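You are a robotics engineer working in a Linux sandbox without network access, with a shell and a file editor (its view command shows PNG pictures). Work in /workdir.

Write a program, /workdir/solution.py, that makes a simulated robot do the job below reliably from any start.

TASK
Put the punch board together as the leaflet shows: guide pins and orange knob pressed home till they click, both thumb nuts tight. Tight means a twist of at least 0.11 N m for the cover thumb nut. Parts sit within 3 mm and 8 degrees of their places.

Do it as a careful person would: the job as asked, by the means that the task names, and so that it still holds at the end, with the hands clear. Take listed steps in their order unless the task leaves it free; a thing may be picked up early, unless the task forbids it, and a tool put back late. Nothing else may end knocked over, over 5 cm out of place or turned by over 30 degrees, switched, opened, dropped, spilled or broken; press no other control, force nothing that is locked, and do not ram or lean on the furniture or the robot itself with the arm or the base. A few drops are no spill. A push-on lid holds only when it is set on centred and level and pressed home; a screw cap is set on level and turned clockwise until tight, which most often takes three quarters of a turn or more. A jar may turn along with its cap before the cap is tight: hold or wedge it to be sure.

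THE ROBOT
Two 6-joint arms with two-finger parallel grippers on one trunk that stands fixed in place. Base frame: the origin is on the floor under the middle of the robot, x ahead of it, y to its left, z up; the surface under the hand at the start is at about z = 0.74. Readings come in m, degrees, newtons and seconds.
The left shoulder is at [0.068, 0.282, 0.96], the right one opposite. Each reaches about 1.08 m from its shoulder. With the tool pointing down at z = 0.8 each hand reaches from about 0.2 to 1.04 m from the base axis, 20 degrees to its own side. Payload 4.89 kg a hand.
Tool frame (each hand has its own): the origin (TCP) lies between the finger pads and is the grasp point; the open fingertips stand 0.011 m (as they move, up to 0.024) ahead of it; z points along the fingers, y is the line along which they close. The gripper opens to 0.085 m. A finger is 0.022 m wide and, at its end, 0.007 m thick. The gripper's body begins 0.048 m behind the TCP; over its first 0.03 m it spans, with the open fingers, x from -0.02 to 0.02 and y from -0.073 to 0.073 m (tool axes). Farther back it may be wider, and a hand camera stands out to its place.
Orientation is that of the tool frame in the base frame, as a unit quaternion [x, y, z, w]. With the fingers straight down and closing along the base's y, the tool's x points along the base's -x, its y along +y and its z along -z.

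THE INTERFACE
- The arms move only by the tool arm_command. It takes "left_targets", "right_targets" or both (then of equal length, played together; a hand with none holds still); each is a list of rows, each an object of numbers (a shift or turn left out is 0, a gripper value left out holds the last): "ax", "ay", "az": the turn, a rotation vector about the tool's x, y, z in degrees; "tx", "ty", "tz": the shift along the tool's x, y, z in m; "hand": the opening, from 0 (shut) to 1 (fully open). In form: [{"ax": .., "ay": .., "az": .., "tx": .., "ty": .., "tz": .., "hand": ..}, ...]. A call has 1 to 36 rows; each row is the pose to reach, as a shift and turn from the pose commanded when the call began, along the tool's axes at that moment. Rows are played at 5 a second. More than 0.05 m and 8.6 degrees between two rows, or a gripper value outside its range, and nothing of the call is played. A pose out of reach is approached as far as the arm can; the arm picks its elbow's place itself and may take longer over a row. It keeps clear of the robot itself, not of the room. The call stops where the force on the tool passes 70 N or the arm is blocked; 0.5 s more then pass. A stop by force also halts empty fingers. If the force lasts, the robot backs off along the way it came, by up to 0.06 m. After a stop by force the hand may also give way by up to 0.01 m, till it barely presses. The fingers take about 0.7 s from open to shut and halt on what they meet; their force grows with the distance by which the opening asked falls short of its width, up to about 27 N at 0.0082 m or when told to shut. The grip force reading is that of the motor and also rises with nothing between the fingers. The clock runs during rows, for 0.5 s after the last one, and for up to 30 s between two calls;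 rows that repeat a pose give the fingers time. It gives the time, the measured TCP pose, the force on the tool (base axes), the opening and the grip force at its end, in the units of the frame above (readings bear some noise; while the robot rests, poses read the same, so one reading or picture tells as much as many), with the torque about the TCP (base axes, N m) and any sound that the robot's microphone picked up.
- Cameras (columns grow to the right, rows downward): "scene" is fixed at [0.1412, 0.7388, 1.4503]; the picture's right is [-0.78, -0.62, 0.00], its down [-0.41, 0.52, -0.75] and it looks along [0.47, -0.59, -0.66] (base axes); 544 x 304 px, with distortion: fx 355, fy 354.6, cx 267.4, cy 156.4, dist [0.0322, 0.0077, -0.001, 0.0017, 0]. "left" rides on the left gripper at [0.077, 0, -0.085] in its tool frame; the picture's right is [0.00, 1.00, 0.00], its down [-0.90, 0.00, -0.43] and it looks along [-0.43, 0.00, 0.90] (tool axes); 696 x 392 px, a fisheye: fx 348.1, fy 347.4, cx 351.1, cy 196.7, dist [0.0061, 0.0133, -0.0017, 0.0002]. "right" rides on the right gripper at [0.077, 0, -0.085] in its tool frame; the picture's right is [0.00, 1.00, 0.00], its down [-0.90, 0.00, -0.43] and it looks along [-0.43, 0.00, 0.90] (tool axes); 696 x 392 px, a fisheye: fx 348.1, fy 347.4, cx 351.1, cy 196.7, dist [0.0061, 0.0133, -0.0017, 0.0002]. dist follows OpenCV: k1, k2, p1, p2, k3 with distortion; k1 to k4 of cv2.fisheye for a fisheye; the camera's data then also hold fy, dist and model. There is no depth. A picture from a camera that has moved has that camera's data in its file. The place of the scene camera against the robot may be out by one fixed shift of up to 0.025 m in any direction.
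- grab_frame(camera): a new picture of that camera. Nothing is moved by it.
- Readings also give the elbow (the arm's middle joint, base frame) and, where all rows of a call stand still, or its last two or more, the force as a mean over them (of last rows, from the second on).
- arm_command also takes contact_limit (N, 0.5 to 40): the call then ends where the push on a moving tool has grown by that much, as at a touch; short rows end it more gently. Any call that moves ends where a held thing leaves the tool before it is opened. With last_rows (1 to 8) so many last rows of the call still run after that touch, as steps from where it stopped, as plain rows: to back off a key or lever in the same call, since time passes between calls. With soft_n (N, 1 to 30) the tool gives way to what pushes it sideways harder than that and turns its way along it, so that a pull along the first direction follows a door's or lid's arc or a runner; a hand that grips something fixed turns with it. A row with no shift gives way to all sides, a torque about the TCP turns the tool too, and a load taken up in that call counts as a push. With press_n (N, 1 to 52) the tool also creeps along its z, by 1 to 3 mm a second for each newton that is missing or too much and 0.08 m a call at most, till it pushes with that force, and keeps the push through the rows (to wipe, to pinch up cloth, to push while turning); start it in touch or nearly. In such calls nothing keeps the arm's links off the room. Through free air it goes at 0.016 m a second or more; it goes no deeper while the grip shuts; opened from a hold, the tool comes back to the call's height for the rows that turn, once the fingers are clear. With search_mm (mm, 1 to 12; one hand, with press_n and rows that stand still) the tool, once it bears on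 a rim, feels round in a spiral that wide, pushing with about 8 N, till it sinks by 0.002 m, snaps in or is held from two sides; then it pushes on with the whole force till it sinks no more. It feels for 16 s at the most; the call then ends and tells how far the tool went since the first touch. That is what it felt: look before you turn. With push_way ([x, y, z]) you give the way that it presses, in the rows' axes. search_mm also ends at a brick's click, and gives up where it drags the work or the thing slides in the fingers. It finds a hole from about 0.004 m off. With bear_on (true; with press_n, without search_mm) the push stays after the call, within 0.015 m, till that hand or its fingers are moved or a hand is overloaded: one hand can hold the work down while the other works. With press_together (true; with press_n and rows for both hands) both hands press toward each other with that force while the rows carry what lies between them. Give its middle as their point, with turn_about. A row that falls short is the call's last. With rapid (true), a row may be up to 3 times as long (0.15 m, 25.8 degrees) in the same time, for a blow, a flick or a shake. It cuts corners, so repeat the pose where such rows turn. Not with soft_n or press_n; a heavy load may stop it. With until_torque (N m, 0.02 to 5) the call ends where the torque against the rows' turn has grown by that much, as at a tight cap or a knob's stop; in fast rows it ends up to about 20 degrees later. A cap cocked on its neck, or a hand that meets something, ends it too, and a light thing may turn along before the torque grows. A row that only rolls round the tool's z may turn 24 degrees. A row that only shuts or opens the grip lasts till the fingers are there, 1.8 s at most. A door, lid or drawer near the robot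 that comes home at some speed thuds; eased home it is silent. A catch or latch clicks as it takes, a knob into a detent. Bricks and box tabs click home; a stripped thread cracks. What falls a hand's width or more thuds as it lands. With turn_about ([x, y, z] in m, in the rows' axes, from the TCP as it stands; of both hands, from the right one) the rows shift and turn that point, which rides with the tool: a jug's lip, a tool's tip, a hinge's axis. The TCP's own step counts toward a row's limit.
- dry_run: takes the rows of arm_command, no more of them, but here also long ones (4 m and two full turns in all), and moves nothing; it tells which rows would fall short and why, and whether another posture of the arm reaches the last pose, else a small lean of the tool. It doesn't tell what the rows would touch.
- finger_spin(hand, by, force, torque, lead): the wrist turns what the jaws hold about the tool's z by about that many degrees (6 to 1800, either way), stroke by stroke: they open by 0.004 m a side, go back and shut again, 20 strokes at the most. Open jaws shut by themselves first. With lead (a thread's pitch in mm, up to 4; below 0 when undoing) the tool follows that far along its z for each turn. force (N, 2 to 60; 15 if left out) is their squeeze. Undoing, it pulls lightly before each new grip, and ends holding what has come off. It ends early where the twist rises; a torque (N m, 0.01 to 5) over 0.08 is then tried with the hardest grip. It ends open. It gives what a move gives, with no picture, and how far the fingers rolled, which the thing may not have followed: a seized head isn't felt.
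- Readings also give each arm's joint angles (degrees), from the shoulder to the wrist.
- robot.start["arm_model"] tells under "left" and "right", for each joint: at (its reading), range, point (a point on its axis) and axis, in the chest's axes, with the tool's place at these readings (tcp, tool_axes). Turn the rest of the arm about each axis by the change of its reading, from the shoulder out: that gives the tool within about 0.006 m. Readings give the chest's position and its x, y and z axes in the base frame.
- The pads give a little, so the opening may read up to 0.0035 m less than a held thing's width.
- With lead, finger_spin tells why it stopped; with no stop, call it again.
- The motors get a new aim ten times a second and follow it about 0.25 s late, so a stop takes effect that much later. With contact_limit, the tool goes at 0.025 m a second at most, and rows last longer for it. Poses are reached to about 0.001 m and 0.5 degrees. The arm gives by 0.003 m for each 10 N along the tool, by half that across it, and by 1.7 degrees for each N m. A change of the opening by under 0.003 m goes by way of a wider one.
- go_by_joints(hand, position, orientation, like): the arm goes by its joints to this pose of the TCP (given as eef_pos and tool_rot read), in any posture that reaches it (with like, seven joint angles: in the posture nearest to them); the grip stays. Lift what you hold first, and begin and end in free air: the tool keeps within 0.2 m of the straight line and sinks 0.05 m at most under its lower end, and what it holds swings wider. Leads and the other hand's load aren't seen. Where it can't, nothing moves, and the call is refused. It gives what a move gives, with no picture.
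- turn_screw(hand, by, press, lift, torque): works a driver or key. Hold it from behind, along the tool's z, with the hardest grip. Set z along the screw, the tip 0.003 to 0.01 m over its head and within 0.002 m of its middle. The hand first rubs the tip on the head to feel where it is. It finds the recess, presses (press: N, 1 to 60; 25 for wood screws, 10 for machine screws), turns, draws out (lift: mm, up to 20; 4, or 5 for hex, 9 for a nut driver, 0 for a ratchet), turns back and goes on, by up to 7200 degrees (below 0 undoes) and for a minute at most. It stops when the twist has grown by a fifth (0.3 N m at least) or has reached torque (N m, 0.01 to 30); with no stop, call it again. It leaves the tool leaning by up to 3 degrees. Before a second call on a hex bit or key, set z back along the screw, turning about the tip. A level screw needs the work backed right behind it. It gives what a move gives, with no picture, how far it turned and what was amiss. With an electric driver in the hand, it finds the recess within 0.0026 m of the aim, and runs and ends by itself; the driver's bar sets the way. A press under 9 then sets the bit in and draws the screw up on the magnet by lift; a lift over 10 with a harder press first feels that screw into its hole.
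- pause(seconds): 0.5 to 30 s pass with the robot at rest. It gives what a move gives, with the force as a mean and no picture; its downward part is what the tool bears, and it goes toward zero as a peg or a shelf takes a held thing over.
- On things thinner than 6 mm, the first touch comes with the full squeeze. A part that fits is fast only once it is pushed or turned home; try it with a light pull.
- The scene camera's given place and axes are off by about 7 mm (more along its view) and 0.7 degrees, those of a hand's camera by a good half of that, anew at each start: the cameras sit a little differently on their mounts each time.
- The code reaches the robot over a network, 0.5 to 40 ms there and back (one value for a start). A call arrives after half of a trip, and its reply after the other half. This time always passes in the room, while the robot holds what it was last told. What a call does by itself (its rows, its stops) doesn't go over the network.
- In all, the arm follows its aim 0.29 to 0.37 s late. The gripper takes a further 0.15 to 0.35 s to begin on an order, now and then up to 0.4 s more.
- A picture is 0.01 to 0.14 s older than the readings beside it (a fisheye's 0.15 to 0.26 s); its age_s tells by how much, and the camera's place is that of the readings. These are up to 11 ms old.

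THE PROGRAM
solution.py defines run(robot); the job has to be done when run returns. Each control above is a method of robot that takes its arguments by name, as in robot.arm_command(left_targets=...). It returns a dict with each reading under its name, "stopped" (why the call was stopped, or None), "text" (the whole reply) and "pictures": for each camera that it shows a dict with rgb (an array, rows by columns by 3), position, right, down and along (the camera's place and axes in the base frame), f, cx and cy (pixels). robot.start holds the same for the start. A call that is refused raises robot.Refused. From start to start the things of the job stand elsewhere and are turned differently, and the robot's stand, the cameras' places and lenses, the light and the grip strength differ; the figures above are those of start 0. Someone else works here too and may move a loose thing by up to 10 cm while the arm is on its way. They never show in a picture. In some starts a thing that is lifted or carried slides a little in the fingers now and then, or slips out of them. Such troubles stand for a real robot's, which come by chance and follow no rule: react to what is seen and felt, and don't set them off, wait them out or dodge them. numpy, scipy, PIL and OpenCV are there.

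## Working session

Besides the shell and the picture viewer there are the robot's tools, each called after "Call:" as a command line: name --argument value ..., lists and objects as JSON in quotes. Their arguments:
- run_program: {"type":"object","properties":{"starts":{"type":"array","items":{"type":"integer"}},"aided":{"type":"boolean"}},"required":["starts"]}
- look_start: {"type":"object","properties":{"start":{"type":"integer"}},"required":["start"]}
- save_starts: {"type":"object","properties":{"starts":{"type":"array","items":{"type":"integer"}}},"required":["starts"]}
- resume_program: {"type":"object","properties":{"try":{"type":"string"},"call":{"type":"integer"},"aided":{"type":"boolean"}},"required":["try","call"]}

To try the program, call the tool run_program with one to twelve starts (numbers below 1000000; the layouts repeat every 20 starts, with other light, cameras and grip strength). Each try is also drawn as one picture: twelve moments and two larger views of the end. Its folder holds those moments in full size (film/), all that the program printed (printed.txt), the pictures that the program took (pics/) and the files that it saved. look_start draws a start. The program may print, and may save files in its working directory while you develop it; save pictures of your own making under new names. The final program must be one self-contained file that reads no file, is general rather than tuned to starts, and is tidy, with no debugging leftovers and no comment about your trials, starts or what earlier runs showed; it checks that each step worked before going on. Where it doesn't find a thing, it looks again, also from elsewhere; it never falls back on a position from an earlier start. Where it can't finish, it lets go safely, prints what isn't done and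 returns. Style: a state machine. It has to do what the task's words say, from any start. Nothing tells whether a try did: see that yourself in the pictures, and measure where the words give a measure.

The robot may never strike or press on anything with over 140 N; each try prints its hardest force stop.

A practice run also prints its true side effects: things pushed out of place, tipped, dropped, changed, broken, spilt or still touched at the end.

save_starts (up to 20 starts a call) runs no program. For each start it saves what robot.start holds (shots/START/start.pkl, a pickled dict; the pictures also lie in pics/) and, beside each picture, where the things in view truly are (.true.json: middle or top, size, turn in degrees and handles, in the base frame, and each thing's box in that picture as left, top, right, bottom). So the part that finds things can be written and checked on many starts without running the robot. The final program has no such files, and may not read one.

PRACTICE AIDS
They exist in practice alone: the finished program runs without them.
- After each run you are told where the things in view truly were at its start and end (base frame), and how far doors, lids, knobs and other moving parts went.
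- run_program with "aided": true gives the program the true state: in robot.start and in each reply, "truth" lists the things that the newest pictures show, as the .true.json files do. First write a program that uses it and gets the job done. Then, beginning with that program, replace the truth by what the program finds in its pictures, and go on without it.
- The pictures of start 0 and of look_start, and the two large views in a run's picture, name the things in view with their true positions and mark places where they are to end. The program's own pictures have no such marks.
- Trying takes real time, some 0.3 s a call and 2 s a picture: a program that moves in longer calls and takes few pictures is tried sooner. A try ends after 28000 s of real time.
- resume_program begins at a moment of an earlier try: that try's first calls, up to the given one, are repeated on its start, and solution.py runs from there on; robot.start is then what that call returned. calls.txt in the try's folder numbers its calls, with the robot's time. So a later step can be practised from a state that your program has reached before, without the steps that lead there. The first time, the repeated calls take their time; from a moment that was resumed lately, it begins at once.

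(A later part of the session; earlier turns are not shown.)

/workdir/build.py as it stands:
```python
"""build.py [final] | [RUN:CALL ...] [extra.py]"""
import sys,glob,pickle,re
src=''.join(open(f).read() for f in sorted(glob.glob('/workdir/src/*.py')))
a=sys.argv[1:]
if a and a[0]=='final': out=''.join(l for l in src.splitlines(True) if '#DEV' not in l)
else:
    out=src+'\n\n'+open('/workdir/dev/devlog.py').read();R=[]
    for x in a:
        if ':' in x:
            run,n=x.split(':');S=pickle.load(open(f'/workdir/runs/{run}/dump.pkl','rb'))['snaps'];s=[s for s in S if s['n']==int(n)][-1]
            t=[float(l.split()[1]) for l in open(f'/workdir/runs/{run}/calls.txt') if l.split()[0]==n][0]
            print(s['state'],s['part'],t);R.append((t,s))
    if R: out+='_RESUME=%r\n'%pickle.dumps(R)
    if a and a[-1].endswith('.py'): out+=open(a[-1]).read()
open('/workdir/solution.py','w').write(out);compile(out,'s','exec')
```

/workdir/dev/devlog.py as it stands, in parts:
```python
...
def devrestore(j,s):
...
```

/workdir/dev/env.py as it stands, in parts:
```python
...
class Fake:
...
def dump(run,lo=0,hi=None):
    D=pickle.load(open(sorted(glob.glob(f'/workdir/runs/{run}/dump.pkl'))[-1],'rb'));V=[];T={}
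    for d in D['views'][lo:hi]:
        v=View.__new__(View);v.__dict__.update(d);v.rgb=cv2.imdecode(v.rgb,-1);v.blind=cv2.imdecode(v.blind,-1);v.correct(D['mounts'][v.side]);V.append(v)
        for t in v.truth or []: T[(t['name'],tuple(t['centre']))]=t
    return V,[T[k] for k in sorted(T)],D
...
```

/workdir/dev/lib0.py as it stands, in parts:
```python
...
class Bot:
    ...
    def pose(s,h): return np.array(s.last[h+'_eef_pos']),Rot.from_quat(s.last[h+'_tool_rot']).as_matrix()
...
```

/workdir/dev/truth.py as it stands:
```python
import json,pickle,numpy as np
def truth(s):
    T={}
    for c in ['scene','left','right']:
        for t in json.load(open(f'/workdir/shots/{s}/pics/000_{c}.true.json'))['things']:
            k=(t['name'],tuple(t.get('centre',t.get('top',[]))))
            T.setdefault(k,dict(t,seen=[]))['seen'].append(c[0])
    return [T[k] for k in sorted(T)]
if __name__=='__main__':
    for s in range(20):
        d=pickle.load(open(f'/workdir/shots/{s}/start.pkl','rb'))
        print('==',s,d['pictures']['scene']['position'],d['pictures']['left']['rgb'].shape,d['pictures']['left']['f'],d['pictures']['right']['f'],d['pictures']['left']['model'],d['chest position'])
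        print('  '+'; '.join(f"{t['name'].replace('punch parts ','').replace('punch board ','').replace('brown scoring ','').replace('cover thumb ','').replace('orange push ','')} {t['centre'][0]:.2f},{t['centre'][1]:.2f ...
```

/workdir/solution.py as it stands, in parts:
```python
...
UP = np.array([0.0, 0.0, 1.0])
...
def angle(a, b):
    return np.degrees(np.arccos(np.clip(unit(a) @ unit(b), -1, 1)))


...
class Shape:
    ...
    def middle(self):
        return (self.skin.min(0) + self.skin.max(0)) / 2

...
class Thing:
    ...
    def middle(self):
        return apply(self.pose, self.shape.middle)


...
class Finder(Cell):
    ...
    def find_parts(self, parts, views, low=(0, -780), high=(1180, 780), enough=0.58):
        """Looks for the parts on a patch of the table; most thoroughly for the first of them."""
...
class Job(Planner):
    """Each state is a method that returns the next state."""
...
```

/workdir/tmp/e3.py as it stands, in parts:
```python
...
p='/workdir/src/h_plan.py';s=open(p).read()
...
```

```bash
cd /workdir && cat dev/refind.py; echo ------; cat tmp/reg.py; echo -----; cat tmp/f172.py; ls runs | tail -30; nproc
```

```text
"""refind.py RUN ... : repeats the search / locate states of tries on their recorded views"""
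exec(open('dev/env.py').read());cv2.setNumThreads(1)
N=['die b','guide','guide','spring','spring','notch','inch f','centim','head','thumb','thumb','knob','stylus']
for arg in sys.argv[2:]:
    run,*only=arg.split(':');V,T,D=dump(run);S=D['snaps']+[dict(v=len(V))];last=None
    for a,b in zip(S,S[1:]):
        if a['state']==sys.argv[1] and b['v']>a['v'] and (not only or str(a['v']) in only):
            j=Job(Fake(int(run.split('start')[1])));devrestore(j,dict(a,state='search'));p=j.part;vs=V[a['v']:b['v']];t0=time.time();_ST['echo']=bool(os.environ.get('ECHO'))
            tr=list({tuple(t['centre']):t for v in vs for t in v.truth if N[a['part']] in t['name']}.values());sc=[]
            if sys.argv[1]=='search':
                p.pose=None;j.follow_base(vs) if np.linalg.norm(j.last_seen-j.base.middle)<200 else 0
                j.find_parts([p],vs,j.last_seen[:2]-200,j.last_seen[:2]+200,.7)
                if p.pose is not None: sc=['%.2f'%j.recognise(p,p.pose,best_views(vs,p.middle,4))[1]]
            else: p.pose,*sc=j.measure(p,j.mask_known(vs,p));sc[0]='%.2f'%sc[0]
            m=j.last_seen if p.pose is None else p.middle;t=min(tr,key=lambda t:np.linalg.norm(np.array(t['centre'])*1000-m),default=None)
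            print(run,a['v'],p.name,'NONE' if p.pose is None else 'tilt %d'%angle(p.pose[:3,2],UP),*sc,t and ('true',t['tilt'],(np.array(t['centre'])*1000-m).round(1)),'%.0fs'%(time.time()-t0),flush=True)
------
exec(open('dev/env.py').read());cv2.setNumThreads(1)
from multiprocessing import Pool
N=['die b','guide','guide','spring','spring','notch','inch f','centim','head','thumb','thumb','knob','stylus']
def one(run):
    out=[];V,T,D=dump(run);S=D['snaps']+[dict(v=len(V),state='end')];k=0
    for a,b in zip(S,S[1:]):
        sty=a['part']==12 and a['state'] in('search','locate');lost=a['state']=='locate' and b['state']=='search'
        if (sty or lost) and b['v']>a['v'] and k<8:
            k+=1
            j=Job(Fake(int(run.split('start')[1])))
            try: devrestore(j,dict(a,state='search'))
            except Exception as e: continue
            p=j.part;vs=V[a['v']:b['v']];t0=time.time()
            if p.top is None: p.top=UP
            tr=list({tuple(t['centre']):t for v in vs for t in v.truth or [] if N[a['part']] in t['name']}.values());sc=[]
            if a['state']=='search':
                p.pose=None;j.find_parts([p],vs,j.last_seen[:2]-200,j.last_seen[:2]+200,.7)
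                if p.pose is not None: sc=['%.2f'%j.recognise(p,p.pose,best_views(vs,p.middle,4))[1]]
            else: p.pose,*sc=j.measure(p,j.mask_known(vs,p));sc[0]='%.2f'%sc[0]
            m=j.last_seen if p.pose is None else p.middle;t=min(tr,key=lambda t:np.linalg.norm(np.array(t['centre'])*1000-m),default=None)
            if a['state']=='locate' and (sty and not lost and float(sc[0])>.62 or lost and float(sc[0])<.41): out.append('same');continue
            out.append(' '.join(map(str,(run,a['v'],a['state'],'->',b['state'],p.name,'NONE' if p.pose is None else 'tilt %d'%angle(p.pose[:3,2],UP),*sc,t and ('true',t['tilt'],(np.array(t['centre'])*1000-m).round(1))))))
    return out
R=[d.split('/')[1] for d in sorted(glob.glob('runs/01[5-8]*/dump.pkl')+glob.glob('runs/02[38]*/dump.pkl')+glob.glob('runs/031*/dump.pkl'))]
with Pool(4) as P: O=sum(P.map(one,R,1),[])
print(O.count('same'),'unchanged');print('\n'.join(o for o in O if o!='same'))
-----
exec(open('/workdir/dev/finalviews.py').read())
J,V=pickle.load(open('tmp/j172.pkl','rb'));p=J.part=J.parts[-1]
for off in (0,8,14):
    p.pose=shift(636-off*.87,167-off*.5,750);t0=time.time()
    r=J.measure(p,J.mask_known([V[528],V[530]],p));print(off,ps(r[0]),r[1:],time.time()-t0)
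L=list(V.values())
for name,vs,a in (('search',[V[c] for c in range(532,543,2)],((430,-40),(830,360),.7)),('survey',L[-18:],()),('survey',L[-38:-20],()),('survey',L[-58:-40],())):
    t0=time.time();J.find_parts([p],vs,*a);print(name,ps(p.pose),p.pose is not None and J.recognise(p,p.pose,best_views(vs,p.middle,4))[1],time.time()-t0)
J.held=p;p.arm=J.arms[1];J.spin=np.eye(4)
for c in (478,490,503):
    p.in_hand=J.as_seen=shift(-.5,0,72.7)@turn(x=180);p.arm.tool=V[c].tool;J.spin=placed(inv(J.seat_of(p))@V[c].tool@p.in_hand,(0,0,0))
    _ST['echo']=1;J.follow_slide(V[c]);print(J.follow_touch(V[c]),ps(p.in_hand));J.follow_slide(V[c]);print(ps(p.in_hand))
025_start134
026_start134
027_start134
028_start134
029_start132
030_start132
031_start140
031_start141
031_start142
031_start143
031_start144
031_start145
031_start146
031_start147
031_start148
031_start149
031_start152
031_start154
032_start170
032_start171
032_start172
032_start173
032_start174
032_start175
032_start176
032_start177
032_start178
032_start179
032_start180
032_start181
2
```

```bash
cd /workdir && cat src/e_parts.py src/f_cell.py
```

```text
# ---------------------------------------------------------------- the parts

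PIN_STANDS = [(-45, -70, 8.8, 18, 3.8), (-95, -70, 8.8, 18, 3.8)]
STYLUS_STAND = (95, 85, 11.8, 28, 7.2)
PUNCH_REST = (box(-94.7, -56.3, -65.7, -42), 24.7)

GREY = ((-0.12, -0.25, -3), (0.15, 0.2, 2))
CREAM = ((-0.12, -0.05, -0.7), (0.18, 0.35, 2))
BRASS = ((-0.1, 0.18, -3), (0.33, 1.2, 2))
ORANGE = ((0.15, 0.45, -3), (0.7, 1.6, 2))
BROWN = ((0.09, -0.05, -3), (0.9, 0.7, 0))

UPRIGHT, ON_FRONT, ON_BACK, UPSIDE_DOWN = np.eye(4), turn(x=90), turn(x=-90), turn(x=180)

Grip = namedtuple("Grip", "frame height width")     # the fingers close along the frame's x; its z is the height's
ALONG_Y, BY_THE_ENDS = turn(z=90), turn(y=90)


def tint(shape, pose, views):
    """A shape's colour against the table's: the logs of red / green, of green / blue and of the brightness."""
    inside = apply(pose, np.vstack([k * c + (1 - k) * c.mean(0) for c in shape.corners for k in (0.35, 0.7)]))
    colours = [np.zeros(3)]
    for view in views:
        pixels = view.project(inside)
        colours.append(np.log((sample(view.rgb, pixels[None])[0][view.shows(pixels)] + 8) / (view.grey + 8)))
    red, green, blue = np.vstack(colours).mean(0)
    return np.array([red - green, green - blue, green])


class Thing:
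    """Something on the table. Its pose is None as long as it hasn't been found."""

    def __init__(self, name, shape):
        self.name, self.shape, self.pose = name, shape, None
        self.done = False

    @property
    def middle(self):
        return apply(self.pose, self.shape.middle)


class Part(Thing):
    """A part of the punch board. Its seat is its place on the base, or on the part that is its host."""

    rests = (UPRIGHT,)      # how it lies as a rule
    fallen = ()             # how else it can lie
    doubles = ()            # turns after which it looks much the same
    tints = GREY            # the least and the most that its tint can be
    grips = ()              # where it can be held
    floor = 1.5             # the fingertips must stay above this height of the part
    slack = 0.0             # it may be let go so far above its seat
    stroke = 0.0            # it meets what guides it so far above its seat
    proud = 0.0             # it stands so far above its seat till it is pressed or turned home
    headroom = 11.0         # it is carried so far above all else, to clear it even if it slides in the fingers
    wobbly = False          # what guides it gives way
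    knob_at = None          # where it meets the knob
    twin_ends = False       # its top and its foot look alike
    round = snaps = False

    def __init__(self, name, seat, host=None):
        super().__init__(name, self.shape)
        self.seat, self.host = seat, host
        self.arm = self.in_hand = None
        self.top = None     # the direction in which its top should point, by what has happened to it
        self.fast, self.not_at, self.aside = False, [], (0, 0)

    @property
    def leaning(self):
        """All the ways in which it can lie when it leans on something."""
        return [turn(x=tilt) @ turn(z=spin) for tilt in range(20, 180, 24)
                for spin in np.arange(0, 1 if self.round else 350, 28 / np.sin(np.radians(tilt)))]

    def resting(self, rest):
        """The part's pose when it lies that way on level ground, with its middle over the origin."""
        return shift(*-apply(rest, self.shape.middle)[:2], -apply(rest, self.shape.skin)[:, 2].min()) @ rest

    def guesses(self, rest, relief):
        """The likeliest poses of the part if it lies that way."""
        return relief.search(self.shape, self.resting(rest), 60, 0 if self.round and rest is UPRIGHT else 360)

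    def doubts(self, pose):
        """How often the part has been looked for there in vain."""
        return sum(np.linalg.norm(apply(pose, self.shape.middle) - place) < 8 for place in self.not_at)

    def turned(self, pose, by):
        return pose @ about(self.shape.middle, by)

    def faced(self, pose, views):
        """Of the poses that have the same outline as this one, the likeliest."""
        return self.turned(pose, UPSIDE_DOWN) if self.twin_ends and pose[:3, 2] @ (self.top + 0.3 * UP) < 0 else pose

    def likeness(self, pose, views):
        """What its surface, as the views show it, adds to the belief in the part or takes from it."""
        return 0.0

    def equals(self, pose):
        """All the poses that come to the same as this one."""
        return [pose @ turn(z=heading(pose[2, :2]) + yaw) for yaw in range(0, 360, 15)] if self.round else [pose]


class Die(Part):
    shape, floor, stroke = die_shape(), 6.8, 5.4
    fallen = (UPSIDE_DOWN, ON_BACK, turn(y=90), turn(y=-90))
    grips = (Grip(shift(0, 11, 9.9) @ ALONG_Y, 9.8, 26), Grip(shift(0, 9, 7.4), 14.8, 48))


class Pin(Part):
    shape, floor, slack, stroke = pin_shape(), 17, 3, 9.7
    proud, snaps = 6.3, True
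    round = twin_ends = True
    rests = (ON_FRONT, UPRIGHT)
    grips = (Grip(shift(z=23.75) @ ALONG_Y, 23.5, 6), Grip(shift(z=7.75) @ ALONG_Y, 11.5, 6),
             Grip(shift(z=18.75) @ BY_THE_ENDS, 6, 37.5))

    def likeness(self, pose, views):
        gleams = [self.gleam(pose, view) for view in views if 55 < angle(view.eye - pose[:3, 3], pose[:3, 2]) < 125]
        return 0.4 * np.mean(gleams or [0.2]) - 0.16 if abs(pose[2, 2]) < 0.98 else 0.0

    @staticmethod
    def gleam(pose, view):
        """The share of the pin's length along which its axis is lighter than both its sides, and not beyond it."""
        axis = apply(pose, np.outer(np.r_[-13:-3, 4:34, 41:51], UP))
        across = unit(np.cross(pose[:3, 2], view.eye - pose[:3, 3]))
        pixels = view.project(axis + np.outer((-2.7, 2.7, -0.6, 0.6), across)[:, None])
        light = np.log(sample(view.rgb, pixels).mean(-1) + 8)
        ridge = np.clip(10 * (light[2:].min(0) - light[:2].max(0)), 0, 1) * view.shows(pixels).all(0)
        return max(0, ridge[10:40].mean() - max(ridge[:10].mean(), ridge[40:].mean()))


class Spring(Part):
    shape, slack, stroke = spring_shape(), 12, 28
    round = twin_ends = wobbly = True
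    rests = (UPRIGHT, ON_FRONT)
    grips = (Grip(shift(z=7) @ ALONG_Y, 13, 11.6), Grip(shift(z=7) @ BY_THE_ENDS, 11, 13.8))


class Punch(Part):
    shape, floor, stroke, wobbly = punch_shape(), 14, 14, True
    rests, knob_at = (turn(x=-36.3), UPRIGHT), (0, -14.9, 35.5)
    fallen = (turn(x=-163), ON_FRONT, ON_BACK, turn(y=65), turn(y=-65))
    grips = (Grip(shift(0, -1, 24.05), 9.9, 44), Grip(shift(0, -8.4, 24.05) @ ALONG_Y, 9.9, 38.8))


class Fence(Part):
    shape, stroke = fence_shape(), 54
    fallen = (ON_FRONT, ON_BACK, turn(y=90), turn(y=-90), UPSIDE_DOWN)
    doubles = (turn(z=180), shift(x=10) @ turn(z=180))
    grips = (Grip(shift(5, 0, 4.85) @ ALONG_Y, 9.7, 25.6),)
    numerals = ()

    def faced(self, pose, views):
        return max((pose, self.turned(pose, UPSIDE_DOWN)), key=lambda way: sum(self.ink(way, view) for view in views))

    def ink(self, pose, view):
        """Above 0 if the view shows the scale's numerals, below 0 if it should show them and doesn't."""
        pixels = view.project(apply(pose, np.add(self.numerals, [[(x, 0, 0)] for x in (0, -4.7, 4.7)])))
        if angle(view.eye - pose[:3, 3], pose[:3, 2]) > 70 or not view.shows(pixels).all():
            return 0.0
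        light = np.log(sample(view.rgb, pixels).mean(-1) + 8)
        return np.clip(np.median(light[1:].mean(0) - light[0]), 0, 0.2) - 0.05


class InchFence(Fence):
    tints, numerals = CREAM, [(x, 6.4, 9.7) for x in (-2.3, 22.7)]


class CentimetreFence(Fence):
    tints, numerals = ORANGE, [(x, -6.5, 9.7) for x in (-8.2, 1.6, 11.4, 21.2)]


class Cover(Part):
    shape, floor, stroke, headroom, knob_at = cover_shape(), 12, 44, 25, (0, -4.9, 33.3)
    fallen, doubles = (UPSIDE_DOWN, ON_FRONT, ON_BACK), (turn(z=180),)
    grips = (Grip(shift(z=23.5) @ ALONG_Y, 19, 51.8),)


class Nut(Part):
    shape, tints, floor, stroke, proud, round = nut_shape(), BRASS, 2.5, 10.3, 6.3, True
    rests, doubles = (UPRIGHT, ON_FRONT), (UPSIDE_DOWN,)
    grips = (Grip(shift(z=8) @ ALONG_Y, 10, 22),)


class Knob(Part):
    shape, tints, floor, stroke, proud = knob_shape(), ORANGE, 13, 10, 3
    round = snaps = wobbly = True
    rests, doubles = (UPRIGHT, ON_FRONT), (UPSIDE_DOWN,)
    grips = (Grip(shift(z=10.7) @ ALONG_Y, 21.4, 30),)
    stem = hole = None      # where the punch's stem and the cover's hole are, counted from its seat

    def likeness(self, pose, views):
        return 0.1 * (tint(self.shape, pose, views)[0] > 0.27)


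class Stylus(Part):
    shape, tints, floor, slack, stroke, round = stylus_shape(), BROWN, 48, 20, 22, True
    rests = (ON_FRONT, UPRIGHT)
    grips = (Grip(shift(z=51) @ ALONG_Y, 42, 12),)

    def guesses(self, rest, relief):
        return relief.red_posts(60) if rest is UPRIGHT else super().guesses(rest, relief)

    def likeness(self, pose, views):
        return 0.25 * red_share(apply(pose, [np.outer(range(25, 80, 2), UP)]), views)[0] - 0.18


def leaflet_parts():
    """The parts in the leaflet's order."""
    die = Die("die block", shift(0, 44, 4.6))
    return [die,
            Pin("left guide pin", shift(-13, 11, 5.2), die), Pin("right guide pin", shift(13, 11, 5.2), die),
            Spring("left spring", shift(-13, 11, 14.9), die), Spring("right spring", shift(13, 11, 14.9), die),
            Punch("notch punch", shift(0, 11, 9.8), die),
            InchFence("inch fence", shift(-78.5, 55, 10) @ turn(z=180)),
            CentimetreFence("centimetre fence", shift(78.5, 55, 10)),
            Cover("head cover", shift(0, 45, 20)),
            Nut("left thumb nut", shift(-50, 55, 53.7)), Nut("right thumb nut", shift(50, 55, 53.7)),
            Knob("orange knob", shift(0, 40.1, 43.6)),
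            Stylus("stylus", shift(112, 83, 10))]


# ---------------------------------------------------------------- moving about the table

CRUISE = TABLE + 170


class Cell:
    """The two arms, and what is known of the things on the table."""

    def __init__(self, robot):
        self.robot = robot
        self.arms = [Arm(robot, "left"), Arm(robot, "right")]
        self.base = Thing("base", base_shape())
        self.leaflet = Thing("leaflet", leaflet_shape())
        self.boards = [Thing("board with the pins", board_shape(PIN_STANDS)),
                       Thing("board with the stylus", board_shape([STYLUS_STAND], [PUNCH_REST]))]
        self.parts = leaflet_parts()
        self.held = None

    def things(self, *but):
        everything = [self.base, self.leaflet, *self.boards, *self.parts]
        return [thing for thing in everything if thing.pose is not None and thing not in (self.held, *but)]

    def terrain(self, part, margin=0):
        """The terrain without the part."""
        return Terrain(self.things(part, self.leaflet), margin)

    def bodies(self, arm, tool, width):
        """The shapes and poses of the hand and of what it holds."""
        hand = [(hand_shape(round(width)), tool)]
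        return hand + [(self.held.shape, tool @ self.held.in_hand)] if arm.holding else hand

    def clearances(self, arm, tool, width, *but):
        """How much room the hand, the wrist and what the hand holds have towards each solid near them."""
        room, joints = [], arm.posture(tool)[3]
        for shape, pose in self.bodies(arm, tool, width):
            room.append([apply(pose, shape.skin)[:, 2].min() - TABLE])
            for thing in self.things(*but):
                there = inv(pose) @ thing.pose
                if shape.distances(apply(there, [thing.shape.middle])).min() < thing.shape.radius + 40:
                    room.append(thing.shape.distances(apply(inv(there), shape.skin)).min(0))
                    room.append(shape.distances(apply(there, thing.shape.skin)).min(0))
        room.append([thing.shape.distances(apply(inv(thing.pose), joints)).min() - 70 for thing in self.things(*but)])
        return np.concatenate(room)

    def travel(self, arm, goal, width=None):
        """Takes the hand to a pose in free air, over and round what is in the way. The other arm makes room."""
        for other in self.arms:
            if other is not arm and goal is not arm.home and gap(other.tool, other.home)[0] > 20:
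                self.travel(other, other.home)

        def above(pose, farthest=np.inf):
            x, y, z = pose[:3, 3]
            return arm.drawn_in(placed(pose, (min(x, farthest), y, max(z, CRUISE))))

        def room(route):
            widest = max(arm.width, width or 0)
            return min(min(self.clearances(arm, pose, widest).min(), 30 if arm.reaches(pose, -4) else 5)
                       for pose in arm.path(route, 25)[2:])

        routes = [[goal], [above(arm.aim), above(goal), goal],
                  [above(arm.aim), above(arm.aim, 650), above(goal, 650), above(goal), goal]]
        routes = [[b for a, b in zip([arm.aim] + route, route) if b is goal or gap(a, b)[0] > 1 < gap(b, goal)[0]]
                  for route in routes]
        route = next((route for route in routes if room(route) > 25), None) or max(routes, key=room)
        arm.move(*route, step=24 if arm.holding else 42, rest=2, width=width)

    def low_route(self, arm, goal, bow, terrain):
        """Poses close above the terrain on a line, bowed to one side, that ends over the goal. Gives its cost too."""
        poses = np.array([arm.aim, *arm.path([placed(goal, (*goal[:2, 3], arm.aim[2, 3]))], 13)])
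        count = np.arange(len(poses))
        aside = bow * np.cross(UP, (goal - arm.aim)[:3, 3])
        poses[:, :3, 3] += np.outer(np.sin(np.pi * count / count[-1]), aside)
        skin = np.vstack([apply(pose, shape.skin) for shape, pose in self.bodies(arm, np.eye(4), arm.width)])
        lowest = self.held.headroom + np.array([pose[2, 3] - terrain.clearance(apply(pose, skin)) for pose in poses])
        lowest[[0, -1]] = np.maximum(lowest[[0, -1]], (arm.aim[2, 3], goal[2, 3]))
        poses[:, 2, 3] = (lowest - 14 * np.maximum(np.abs(count - count[:, None]) - 0.5, 0)).max(1)
        outwards = min(poses[[0, -1], 0, 3]) - poses[:, 0, 3].min()
        beyond = sum(not arm.reaches(pose, -4) for pose in poses)
        return (poses[:, 2, 3].mean() + 10 * abs(bow) + 0.3 * outwards + 20 * beyond), poses

    def convey(self, arm, goal):
        """Takes what the hand holds to a pose over the goal, slowly and low, so that it can't fall far."""
        terrain = self.terrain(self.held, 12)
        routes = [self.low_route(arm, goal, bow, terrain) for bow in (0, 0.12, -0.12, 0.25, -0.25, 0.4, -0.4)]
        for _, poses in sorted(routes, key=lambda route: route[0]):
            route = [arm.drawn_in(pose) for pose in poses]
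            log('   route', len(route), np.array([p[2, 3] for p in route[::3]]).round(), min(self.clearances(arm, pose, arm.width).min() for pose in route))  #DEV
            if all(self.clearances(arm, pose, arm.width).min() > 6 for pose in route):
                arm.move(route[0], step=8, rest=0)
                return arm.move(*route[1:], step=16, rest=2)
        return self.travel(arm, arm.drawn_in(shift(z=40) @ goal))

    def look(self, arm, target, distance, yaw, pitch=0.0, roll=0.0):
        """A view of the target; yaw counts from the arm's own way to it. The hand leans as its reach demands."""
        frame = shift(*target) @ turn(z=heading(target - arm.shoulder))
        for farther, lean in product((0, 40, 90, 150), (0, 6, -6, 12, -12, 18, -20, 24, 32, 40)):
            tool = frame @ turn(y=-lean) @ viewpoint(np.zeros(3), distance + farther, yaw, pitch, roll)
            width = None if arm.holding else 85
            if arm.reaches(tool, 15) and self.clearances(arm, tool, width or arm.width).min() > 28:
                self.travel(arm, tool, width)
                return [arm.view()]
        return []

    def nearer_arm(self, point):
        return min(self.arms, key=lambda arm: np.linalg.norm(point - arm.shoulder))

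    def look_over(self, target, distance, yaw=0.0, arm=None):
        """Two views of the target, from either side."""
        arm = arm or self.nearer_arm(target)
        return [view for roll in (22, -22) for view in self.look(arm, target, distance, yaw, 0, roll)]

    def sweep(self, offset):
        """Views of all the table within reach; each offset gives other viewpoints."""
        views = []
        for arm in self.arms:
            stops = [(610 - 0.4 * offset, -20), (760 - 0.4 * offset, -15), (885, 10)]
            for y in (490 + offset, 280 + offset, 80 + offset):
                for x, pitch in stops:
                    self.travel(arm, arm.drawn_in(shift(x, y * arm.sign, TABLE + 195) @ turn(y=-pitch) @ DOWN), 85)
                    views.append(arm.view())
                stops.reverse()
        return views
```

```bash
cd /workdir && cat dev/env.py; cat > tmp/s111.py <<'E'
exec(open('dev/env.py').read());cv2.setNumThreads(1)
import glob
N=['die b','guide','guide','spring','spring','notch','inch f','centim','head','thumb','thumb','knob','stylus']
for run in ['018_start111']:
    V,T,D=dump(run);S=D['snaps']+[dict(v=len(V),state='end')]
    for a,b,c in zip(S,S[1:],S[2:]):
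        if a['state']=='survey' and a['part']==12:
            j=Job(Fake(int(run.split('start')[1])));devrestore(j,dict(a,state='search'));p=j.part;vs=V[a['v']:b['v']];t0=time.time()
            j.find_parts([p],vs)
            tr=list({tuple(t['centre']):t for v in vs for t in v.truth or [] if 'stylus' in t['name']}.values())
            print(run,a['v'],b['v'],p.pose is not None and (p.middle.round(1),angle(p.pose[:3,2],UP)),[(t['name'],t['centre'],t['tilt']) for t in tr],time.time()-t0)
E
python3 build.py && python3 tmp/s111.py; cp solution_032.py solution.py
```

```text
import sys,pickle,glob,time,json,os
sys.path.insert(0,'/workdir/dev')
from mont import mont,crop
from truth import truth
for _f in sorted(glob.glob('/workdir/src/*.py')): exec(compile(open(_f).read(),_f,'exec'))
np.set_printoptions(suppress=True,linewidth=200,precision=2)
def T4(t):
    T=shift(*t[0]*1000);T[:3,:3]=t[1];return T
def closeups():
    V=[];m=pickle.load(open('/workdir/tmp/m9t.pkl','rb'))
    for run in('004_start9','005_start9'):
        for p in pickle.load(open(f'/workdir/runs/{run}/log.pkl','rb')):
            tool=T4(p['tcp']);v=View(p,tool@CAMERA);v.tool=tool;v.tag=p['tag'];v.side=p['hand'];v.correct(m[v.side]);v.mask(hand_shape(85,False),tool,5);V.append(v)
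    return lambda *t:[v for v in V if v.tag in t]
def draw(view,shape,pose,k=3,r=None,g=.6,others=(),size=None,dots=True):
    t=Trace(view,shape,pose,others)
    if len(t.points)<2: return np.zeros((10,10,3),np.uint8)
    t.search(2);lo,hi=t.pixels.min(0),t.pixels.max(0);c=(lo+hi)/2
    r=r or (hi-lo).max()/2+8
    if size: k=size/2/r
    im=np.ascontiguousarray(crop(view.rgb,c,r,k,g))
    for p,q,o in zip(t.pixels,t.quality,t.offset) if dots else ():
        x=(p-c+r)*k;cv2.circle(im,(int(x[0]*16),int(x[1]*16)),12,(0,255,0) if q>.4 and abs(o)<.8 else (255,0,0),-1,cv2.LINE_AA,4)
    return im
def ps(p): return '(%.1f %.1f %.1f | %.1f %.1f %.1f)'%(*p[:3,3],*Rotation.from_matrix(p[:3,:3]).as_euler('ZYX',degrees=True))
class Fake:
    def __init__(s,n): s.start=pickle.load(open(f'/workdir/shots/{n%20}/start.pkl','rb'))
def survey(s,run='006'):
    D,T=pickle.load(open(glob.glob(f'/workdir/runs/*_start{s}/survey.pkl')[0],'rb'));V=[]
    for d in D: v=View.__new__(View);v.__dict__.update(d);V.append(v)
    return V,T
exec(open('/workdir/dev/devlog.py').read())
def dump(run,lo=0,hi=None):
    D=pickle.load(open(sorted(glob.glob(f'/workdir/runs/{run}/dump.pkl'))[-1],'rb'));V=[];T={}
    for d in D['views'][lo:hi]:
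        v=View.__new__(View);v.__dict__.update(d);v.rgb=cv2.imdecode(v.rgb,-1);v.blind=cv2.imdecode(v.blind,-1);v.correct(D['mounts'][v.side]);V.append(v)
        for t in v.truth or []: T[(t['name'],tuple(t['centre']))]=t
    return V,[T[k] for k in sorted(T)],D
SETS=[0,1,2,23,24,5,26,7,8,29,30,31,32,13,34,35,36,17,38,39]
def dataset(s):
    if s<20:
        V,T=survey(s);m=pickle.load(open('/workdir/tmp/cal.pkl','rb'))[s]
        for v in V: v.correct(m[v.side]);v.state='cal' if v.tag=='cal' else 'survey'
    else: V,T,_=dump(f'009_start{s}')
    for v in V: v.blind[:]=0;v.mask(hand_shape(85,False),v.tool,7)
    return V,T
018_start111 227 245 (array([593.3, -93. , 774.9]), np.float64(55.056216789992746)) [('brown scoring stylus', [0.593, -0.093, 0.774], 55)] 21.971715688705444
```

```bash
cd /workdir && python3 build.py final && awk 'length>120' solution.py | wc -l && grep -n -i -E "dev|log\(|truth|pickle|open\(|trial|start [0-9]|earlier|debug|TODO" solution.py; python3 -m pyflakes solution.py 2>&1 | head; sed -n 1,300p solution.py
```

```text
0
158:        red, green, _ = cv2.split(cv2.GaussianBlur(np.log(self.rgb + np.float32(8)), (0, 0), 1.5))
812:        colours.append(np.log((sample(view.rgb, pixels[None])[0][view.shows(pixels)] + 8) / (view.grey + 8)))
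912:        light = np.log(sample(view.rgb, pixels).mean(-1) + 8)
946:        light = np.log(sample(view.rgb, pixels).mean(-1) + 8)
python3.13: No module named pyflakes
"""Puts the punch board together as its leaflet shows.

The hand cameras survey the table, and each thing is found by fitting its shape to the pictures. A state machine
(Job) then takes the parts in the leaflet's order: locate, pick, grasp, carry, insert by touch, press till it clicks
or spin till it is tight, and check. A part that has been moved or has slipped is looked for and taken anew.
"""

import re
from collections import Counter, namedtuple
from functools import cache, cached_property
from itertools import islice, product

import cv2
import numpy as np
from scipy import ndimage
from scipy.spatial import cKDTree
from scipy.spatial.transform import Rotation

# ---------------------------------------------------------------- geometry
# Lengths are in mm, angles in degrees, poses are 4 x 4 matrices.

UP = np.array([0.0, 0.0, 1.0])


def shift(x=0.0, y=0.0, z=0.0):
    pose = np.eye(4)
    pose[:3, 3] = x, y, z
    return pose


def turn(x=0.0, y=0.0, z=0.0):
    pose = np.eye(4)
    pose[:3, :3] = cv2.Rodrigues(np.radians([x, y, z]))[0]
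    return pose


def inv(pose):
    out = np.eye(4)
    out[:3, :3] = pose[:3, :3].T
    out[:3, 3] = -pose[:3, :3].T @ pose[:3, 3]
    return out


def apply(pose, points):
    return np.asarray(points, float) @ pose[:3, :3].T + pose[:3, 3]


def placed(pose, position):
    out = pose.copy()
    out[:3, 3] = position
    return out


def nudge(step):
    return shift(*step[:3]) @ turn(*step[3:6])


def turn_of(pose):
    return Rotation.from_matrix(pose[:3, :3]).as_rotvec(degrees=True)


def gap(a, b):
    """The distance and the angle between two poses."""
    return np.linalg.norm(a[:3, 3] - b[:3, 3]), np.linalg.norm(turn_of(inv(a) @ b))


def unit(vectors):
    return vectors / (np.linalg.norm(vectors, axis=-1, keepdims=True) + 1e-12)


def angle(a, b):
    return np.degrees(np.arccos(np.clip(unit(a) @ unit(b), -1, 1)))


def heading(vector):
    return np.degrees(np.arctan2(vector[1], vector[0]))


def about(point, motion):
    return shift(*point) @ motion @ shift(*-np.asarray(point))


def wrap(degrees):
    return (degrees + 180) % 360 - 180


def swing(a, b):
    """The shortest turn that brings direction a to direction b."""
    return turn(*unit(np.cross(a, b)) * angle(a, b))


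class View:
    """A picture, with the pose and the lens of its camera."""

    def __init__(self, picture, camera):
        self.rgb, self.given = picture["rgb"], camera
        self.lens = np.array([picture["f"], picture.get("fy", picture["f"]), picture["cx"], picture["cy"]])
        self.dist = np.array(picture["dist"], float)
        self.blind = np.zeros(self.rgb.shape[:2], np.uint8)
        self.correct(np.zeros(10))

    def correct(self, mount):
        """Takes over a calibration: shift, turn, focal length, centre and distortion."""
        self.pose = self.given @ nudge(mount)
        self.eye = self.pose[:3, 3]
        self.focal = self.lens[:2] * (1 + mount[6] / 100)
        self.centre = self.lens[2:] + mount[7:9]
        self.k = self.dist[:4] + [mount[9] / 100, 0, 0, 0]

    def stretch(self, theta):
        t, k = theta * theta, self.k
        return 1 + t * (k[0] + t * (k[1] + t * (k[2] + t * k[3])))

    def project(self, points):
        q = (points - self.eye) @ self.pose[:3, :3]
        r = np.hypot(q[..., 0], q[..., 1]) + 1e-9
        theta = np.arctan2(r, q[..., 2])
        return q[..., :2] * (theta * self.stretch(theta) / r)[..., None] * self.focal + self.centre

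    def rays(self, pixels):
        m = (pixels - self.centre) / self.focal
        bent = theta = np.hypot(m[..., 0], m[..., 1]) + 1e-9
        for _ in range(8):
            theta = bent / self.stretch(theta)
        q = np.concatenate([m * (np.sin(theta) / bent)[..., None], np.cos(theta)[..., None]], -1)
        return q @ self.pose[:3, :3].T

    def on_level(self, pixels, z):
        rays = self.rays(pixels)
        return self.eye + rays * ((z - self.eye[2]) / np.minimum(rays[..., 2], -1e-3))[..., None]

    def mask(self, shape, pose, border):
        """Marks the part of the picture that a shape covers as blind."""
        for corners in shape.corners:
            points = np.array([k * corners[:, None] + (1 - k) * corners for k in (0.25, 0.5)]).reshape(-1, 3)
            hull = cv2.convexHull(np.round(self.project(apply(pose, points))).astype(np.int32))
            cv2.fillConvexPoly(self.blind, hull, 1)
            cv2.polylines(self.blind, [hull], True, 1, border)

    def explain(self, points, strokes):
        """Marks the edges of a known thing, so that they count little as those of another."""
        ends = self.project(np.stack([points - strokes / 2, points + strokes / 2], 1))
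        cv2.polylines(self.novelty, list(np.round(ends).astype(np.int32)), False, 0.35, 2)

    def shows(self, pixels, border=4):
        rows, columns = self.blind.shape
        u, v = pixels[..., 0], pixels[..., 1]
        inside = (u > border) & (u < columns - 1 - border) & (v > border) & (v < rows - 1 - border)
        return inside & (self.blind[np.where(inside, v, 0).astype(int), np.where(inside, u, 0).astype(int)] == 0)

    @cached_property
    def novelty(self):
        return np.ones(self.blind.shape, np.float32)

    @cached_property
    def red_streaks(self):
        """0 to 1: where the picture shows something narrow that is redder than what lies round it."""
        red, green, _ = cv2.split(cv2.GaussianBlur(np.log(self.rgb + np.float32(8)), (0, 0), 1.5))
        return np.minimum(5 * cv2.morphologyEx(red - green, cv2.MORPH_TOPHAT, np.ones((41, 41))), 1)

    @cached_property
    def grey(self):
        """The colour of the table, which shows the camera's colour cast."""
        colours = self.rgb[::6, ::6][self.blind[::6, ::6] == 0].astype(float)
        warmth = (colours[:, 0] + 8) / (colours[:, 2] + 8)
        return np.percentile(colours[warmth < 1.15 * np.percentile(warmth, 40)], 75, axis=0)


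def sample(image, pixels):
    columns, rows = np.moveaxis(pixels.astype(np.float32), -1, 0)
    return cv2.remap(image, columns, rows, cv2.INTER_CUBIC, borderMode=cv2.BORDER_REPLICATE).astype(np.float32)


def red_share(lines, views):
    """How much of each line of points the views show as a red streak."""
    red = shown = np.zeros(len(lines))
    for view in views:
        pixels = view.project(lines)
        seen = view.shows(pixels)
        columns, rows = np.int32(pixels * seen[..., None] + 0.5).T
        red, shown = red + (view.red_streaks[rows, columns].T * seen).sum(1), shown + seen.sum(1)
    return red / (shown + 3)


STEP, LIGHT_LINE, DARK_LINE = 0, 1, -1


class Shape:
    """A thing's form: convex solids, and points along the edges that a picture shows of it."""

    def __init__(self, spacing=1.5, shiny=False):
        self.spacing = self.stroke = spacing
        self.shiny = shiny
        self.points, self.tangents = np.zeros((0, 3)), np.zeros((0, 3))
        self.kinds, self.ids = np.zeros(0, int), np.zeros(0, int)
        self.planes, self.starts = np.zeros((0, 4)), []
        self.corners, self.rods = [], []

    def add(self, points, tangents, kind):
        self.ids = np.append(self.ids, [len(self.points)] * len(points))
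        self.kinds = np.append(self.kinds, [kind] * len(points))
        self.points = np.vstack([self.points, points])
        self.tangents = np.vstack([self.tangents, np.broadcast_to(tangents, points.shape)])
        return self

    def spread(self, length, least=2):
        count = max(least, int(length / self.spacing + 0.618))
        return (np.arange(count) + 0.5) / count

    def line(self, a, b, kind=STEP):
        a, b = np.array(a, float), np.array(b, float)
        return self.add(a + np.outer(self.spread(np.linalg.norm(b - a)), b - a), unit(b - a), kind)

    def outline(self, polygon, z):
        for a, b in zip(polygon, polygon[1:] + polygon[:1]):
            self.line((*a, z), (*b, z))
        return self

    def ring(self, x, y, z, radius, kind=STEP):
        a = 2 * np.pi * self.spread(2 * np.pi * radius, 16)
        c, s = np.cos(a), np.sin(a)
        return self.add(np.c_[x + radius * c, y + radius * s, z + 0 * a], np.c_[-s, c, 0 * a], kind)

    def solid(self, polygon, low, high):
        """An upright prism over a convex, anticlockwise polygon."""
        p = np.array(polygon, float)
        normals = unit((np.roll(p, -1, 0) - p) @ [[0, -1], [1, 0]])
        sides = np.c_[normals, np.zeros(len(p)), (normals * p).sum(1)]
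        self.starts.append(len(self.planes))
        self.planes = np.vstack([self.planes, sides, [0, 0, 1, high], [0, 0, -1, -low]])
        self.corners.append(np.array([(*xy, z) for xy in p for z in (low, high)]))
        return self

    def frame(self, polygon, low, high):
        for xy in polygon:
            self.line((*xy, low), (*xy, high))
        return self.outline(polygon, low).outline(polygon, high)

    def prism(self, polygon, low, high):
        return self.solid(polygon, low, high).frame(polygon, low, high)

    def rod(self, x, y, radius, low, high, rims=True):
        a = np.arange(12) * np.pi / 6
        self.rods.append((x, y, radius, low + (high - low) * self.spread(high - low)))
        if rims:
            self.ring(x, y, low, radius).ring(x, y, high, radius)
        return self.solid(np.c_[x + radius * np.cos(a), y + radius * np.sin(a)], low, high)

    def hides(self, points, eye, margin=-0.05):
        """Which of the points lie behind the solids, seen from the eye."""
        room = self.planes[:, 3] + margin - points @ self.planes[:, :3].T
        rate = (eye - points) @ self.planes[:, :3].T + 1e-9
        enter = np.maximum.reduceat(np.where(rate < 0, room / rate, 0), self.starts, 1)
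        leave = np.minimum.reduceat(np.where(rate > 0, room / rate, 1), self.starts, 1)
        return (enter < leave).any(1)

    def distances(self, points):
        """About how far each point is from each solid; below 0 inside."""
        return np.maximum.reduceat(points @ self.planes[:, :3].T - self.planes[:, 3], self.starts, 1)

    @cached_property
    def skin(self):
        sides = [(x + radius * np.cos(a), y + radius * np.sin(a), z)
                 for x, y, radius, heights in self.rods for z in heights[::2] for a in np.arange(6) * np.pi / 3]
        return np.vstack([self.points, *self.corners, *sides])

    @cached_property
    def middle(self):
        return (self.skin.min(0) + self.skin.max(0)) / 2

    @cached_property
    def radius(self):
        return np.linalg.norm(self.skin - self.middle, axis=1).max()

    def edges(self, eye):
        """The edge points in sight of the eye, with their tangents, kinds and edge numbers.

        A shiny rod that is seen from the side also shows a light line along its axis.
        """
        parts = [(self.points, self.tangents, self.kinds, self.ids)]
        for x, y, radius, heights in self.rods:
            towards, away = np.arctan2(eye[1] - y, eye[0] - x), np.hypot(eye[0] - x, eye[1] - y) + 1e-9
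            half, n = np.arccos(min(1.0, radius / away)), len(heights)
            lines = [(radius, towards - half, STEP), (radius, towards + half, STEP)] if half > 0.8 else []
            if self.shiny and abs(eye[2] - heights.mean()) < 0.7 * away:
                lines.append((0, 0, LIGHT_LINE))
            for out, a, kind in lines:
                foot = np.array([x + out * np.cos(a), y + out * np.sin(a), 0])
                parts.append((foot + np.outer(heights, UP), np.tile(UP, (n, 1)),
                              np.full(n, kind), np.full(n, -len(parts))))
        parts = [np.concatenate(column) for column in zip(*parts)]
        seen = ~self.hides(parts[0], eye) | self.shiny & (parts[2] == LIGHT_LINE)
        return [column[seen] for column in parts]


def box(x0, x1, y0, y1):
    return [(x0, y0), (x1, y0), (x1, y1), (x0, y1)]


# ---------------------------------------------------------------- the things of the job
```

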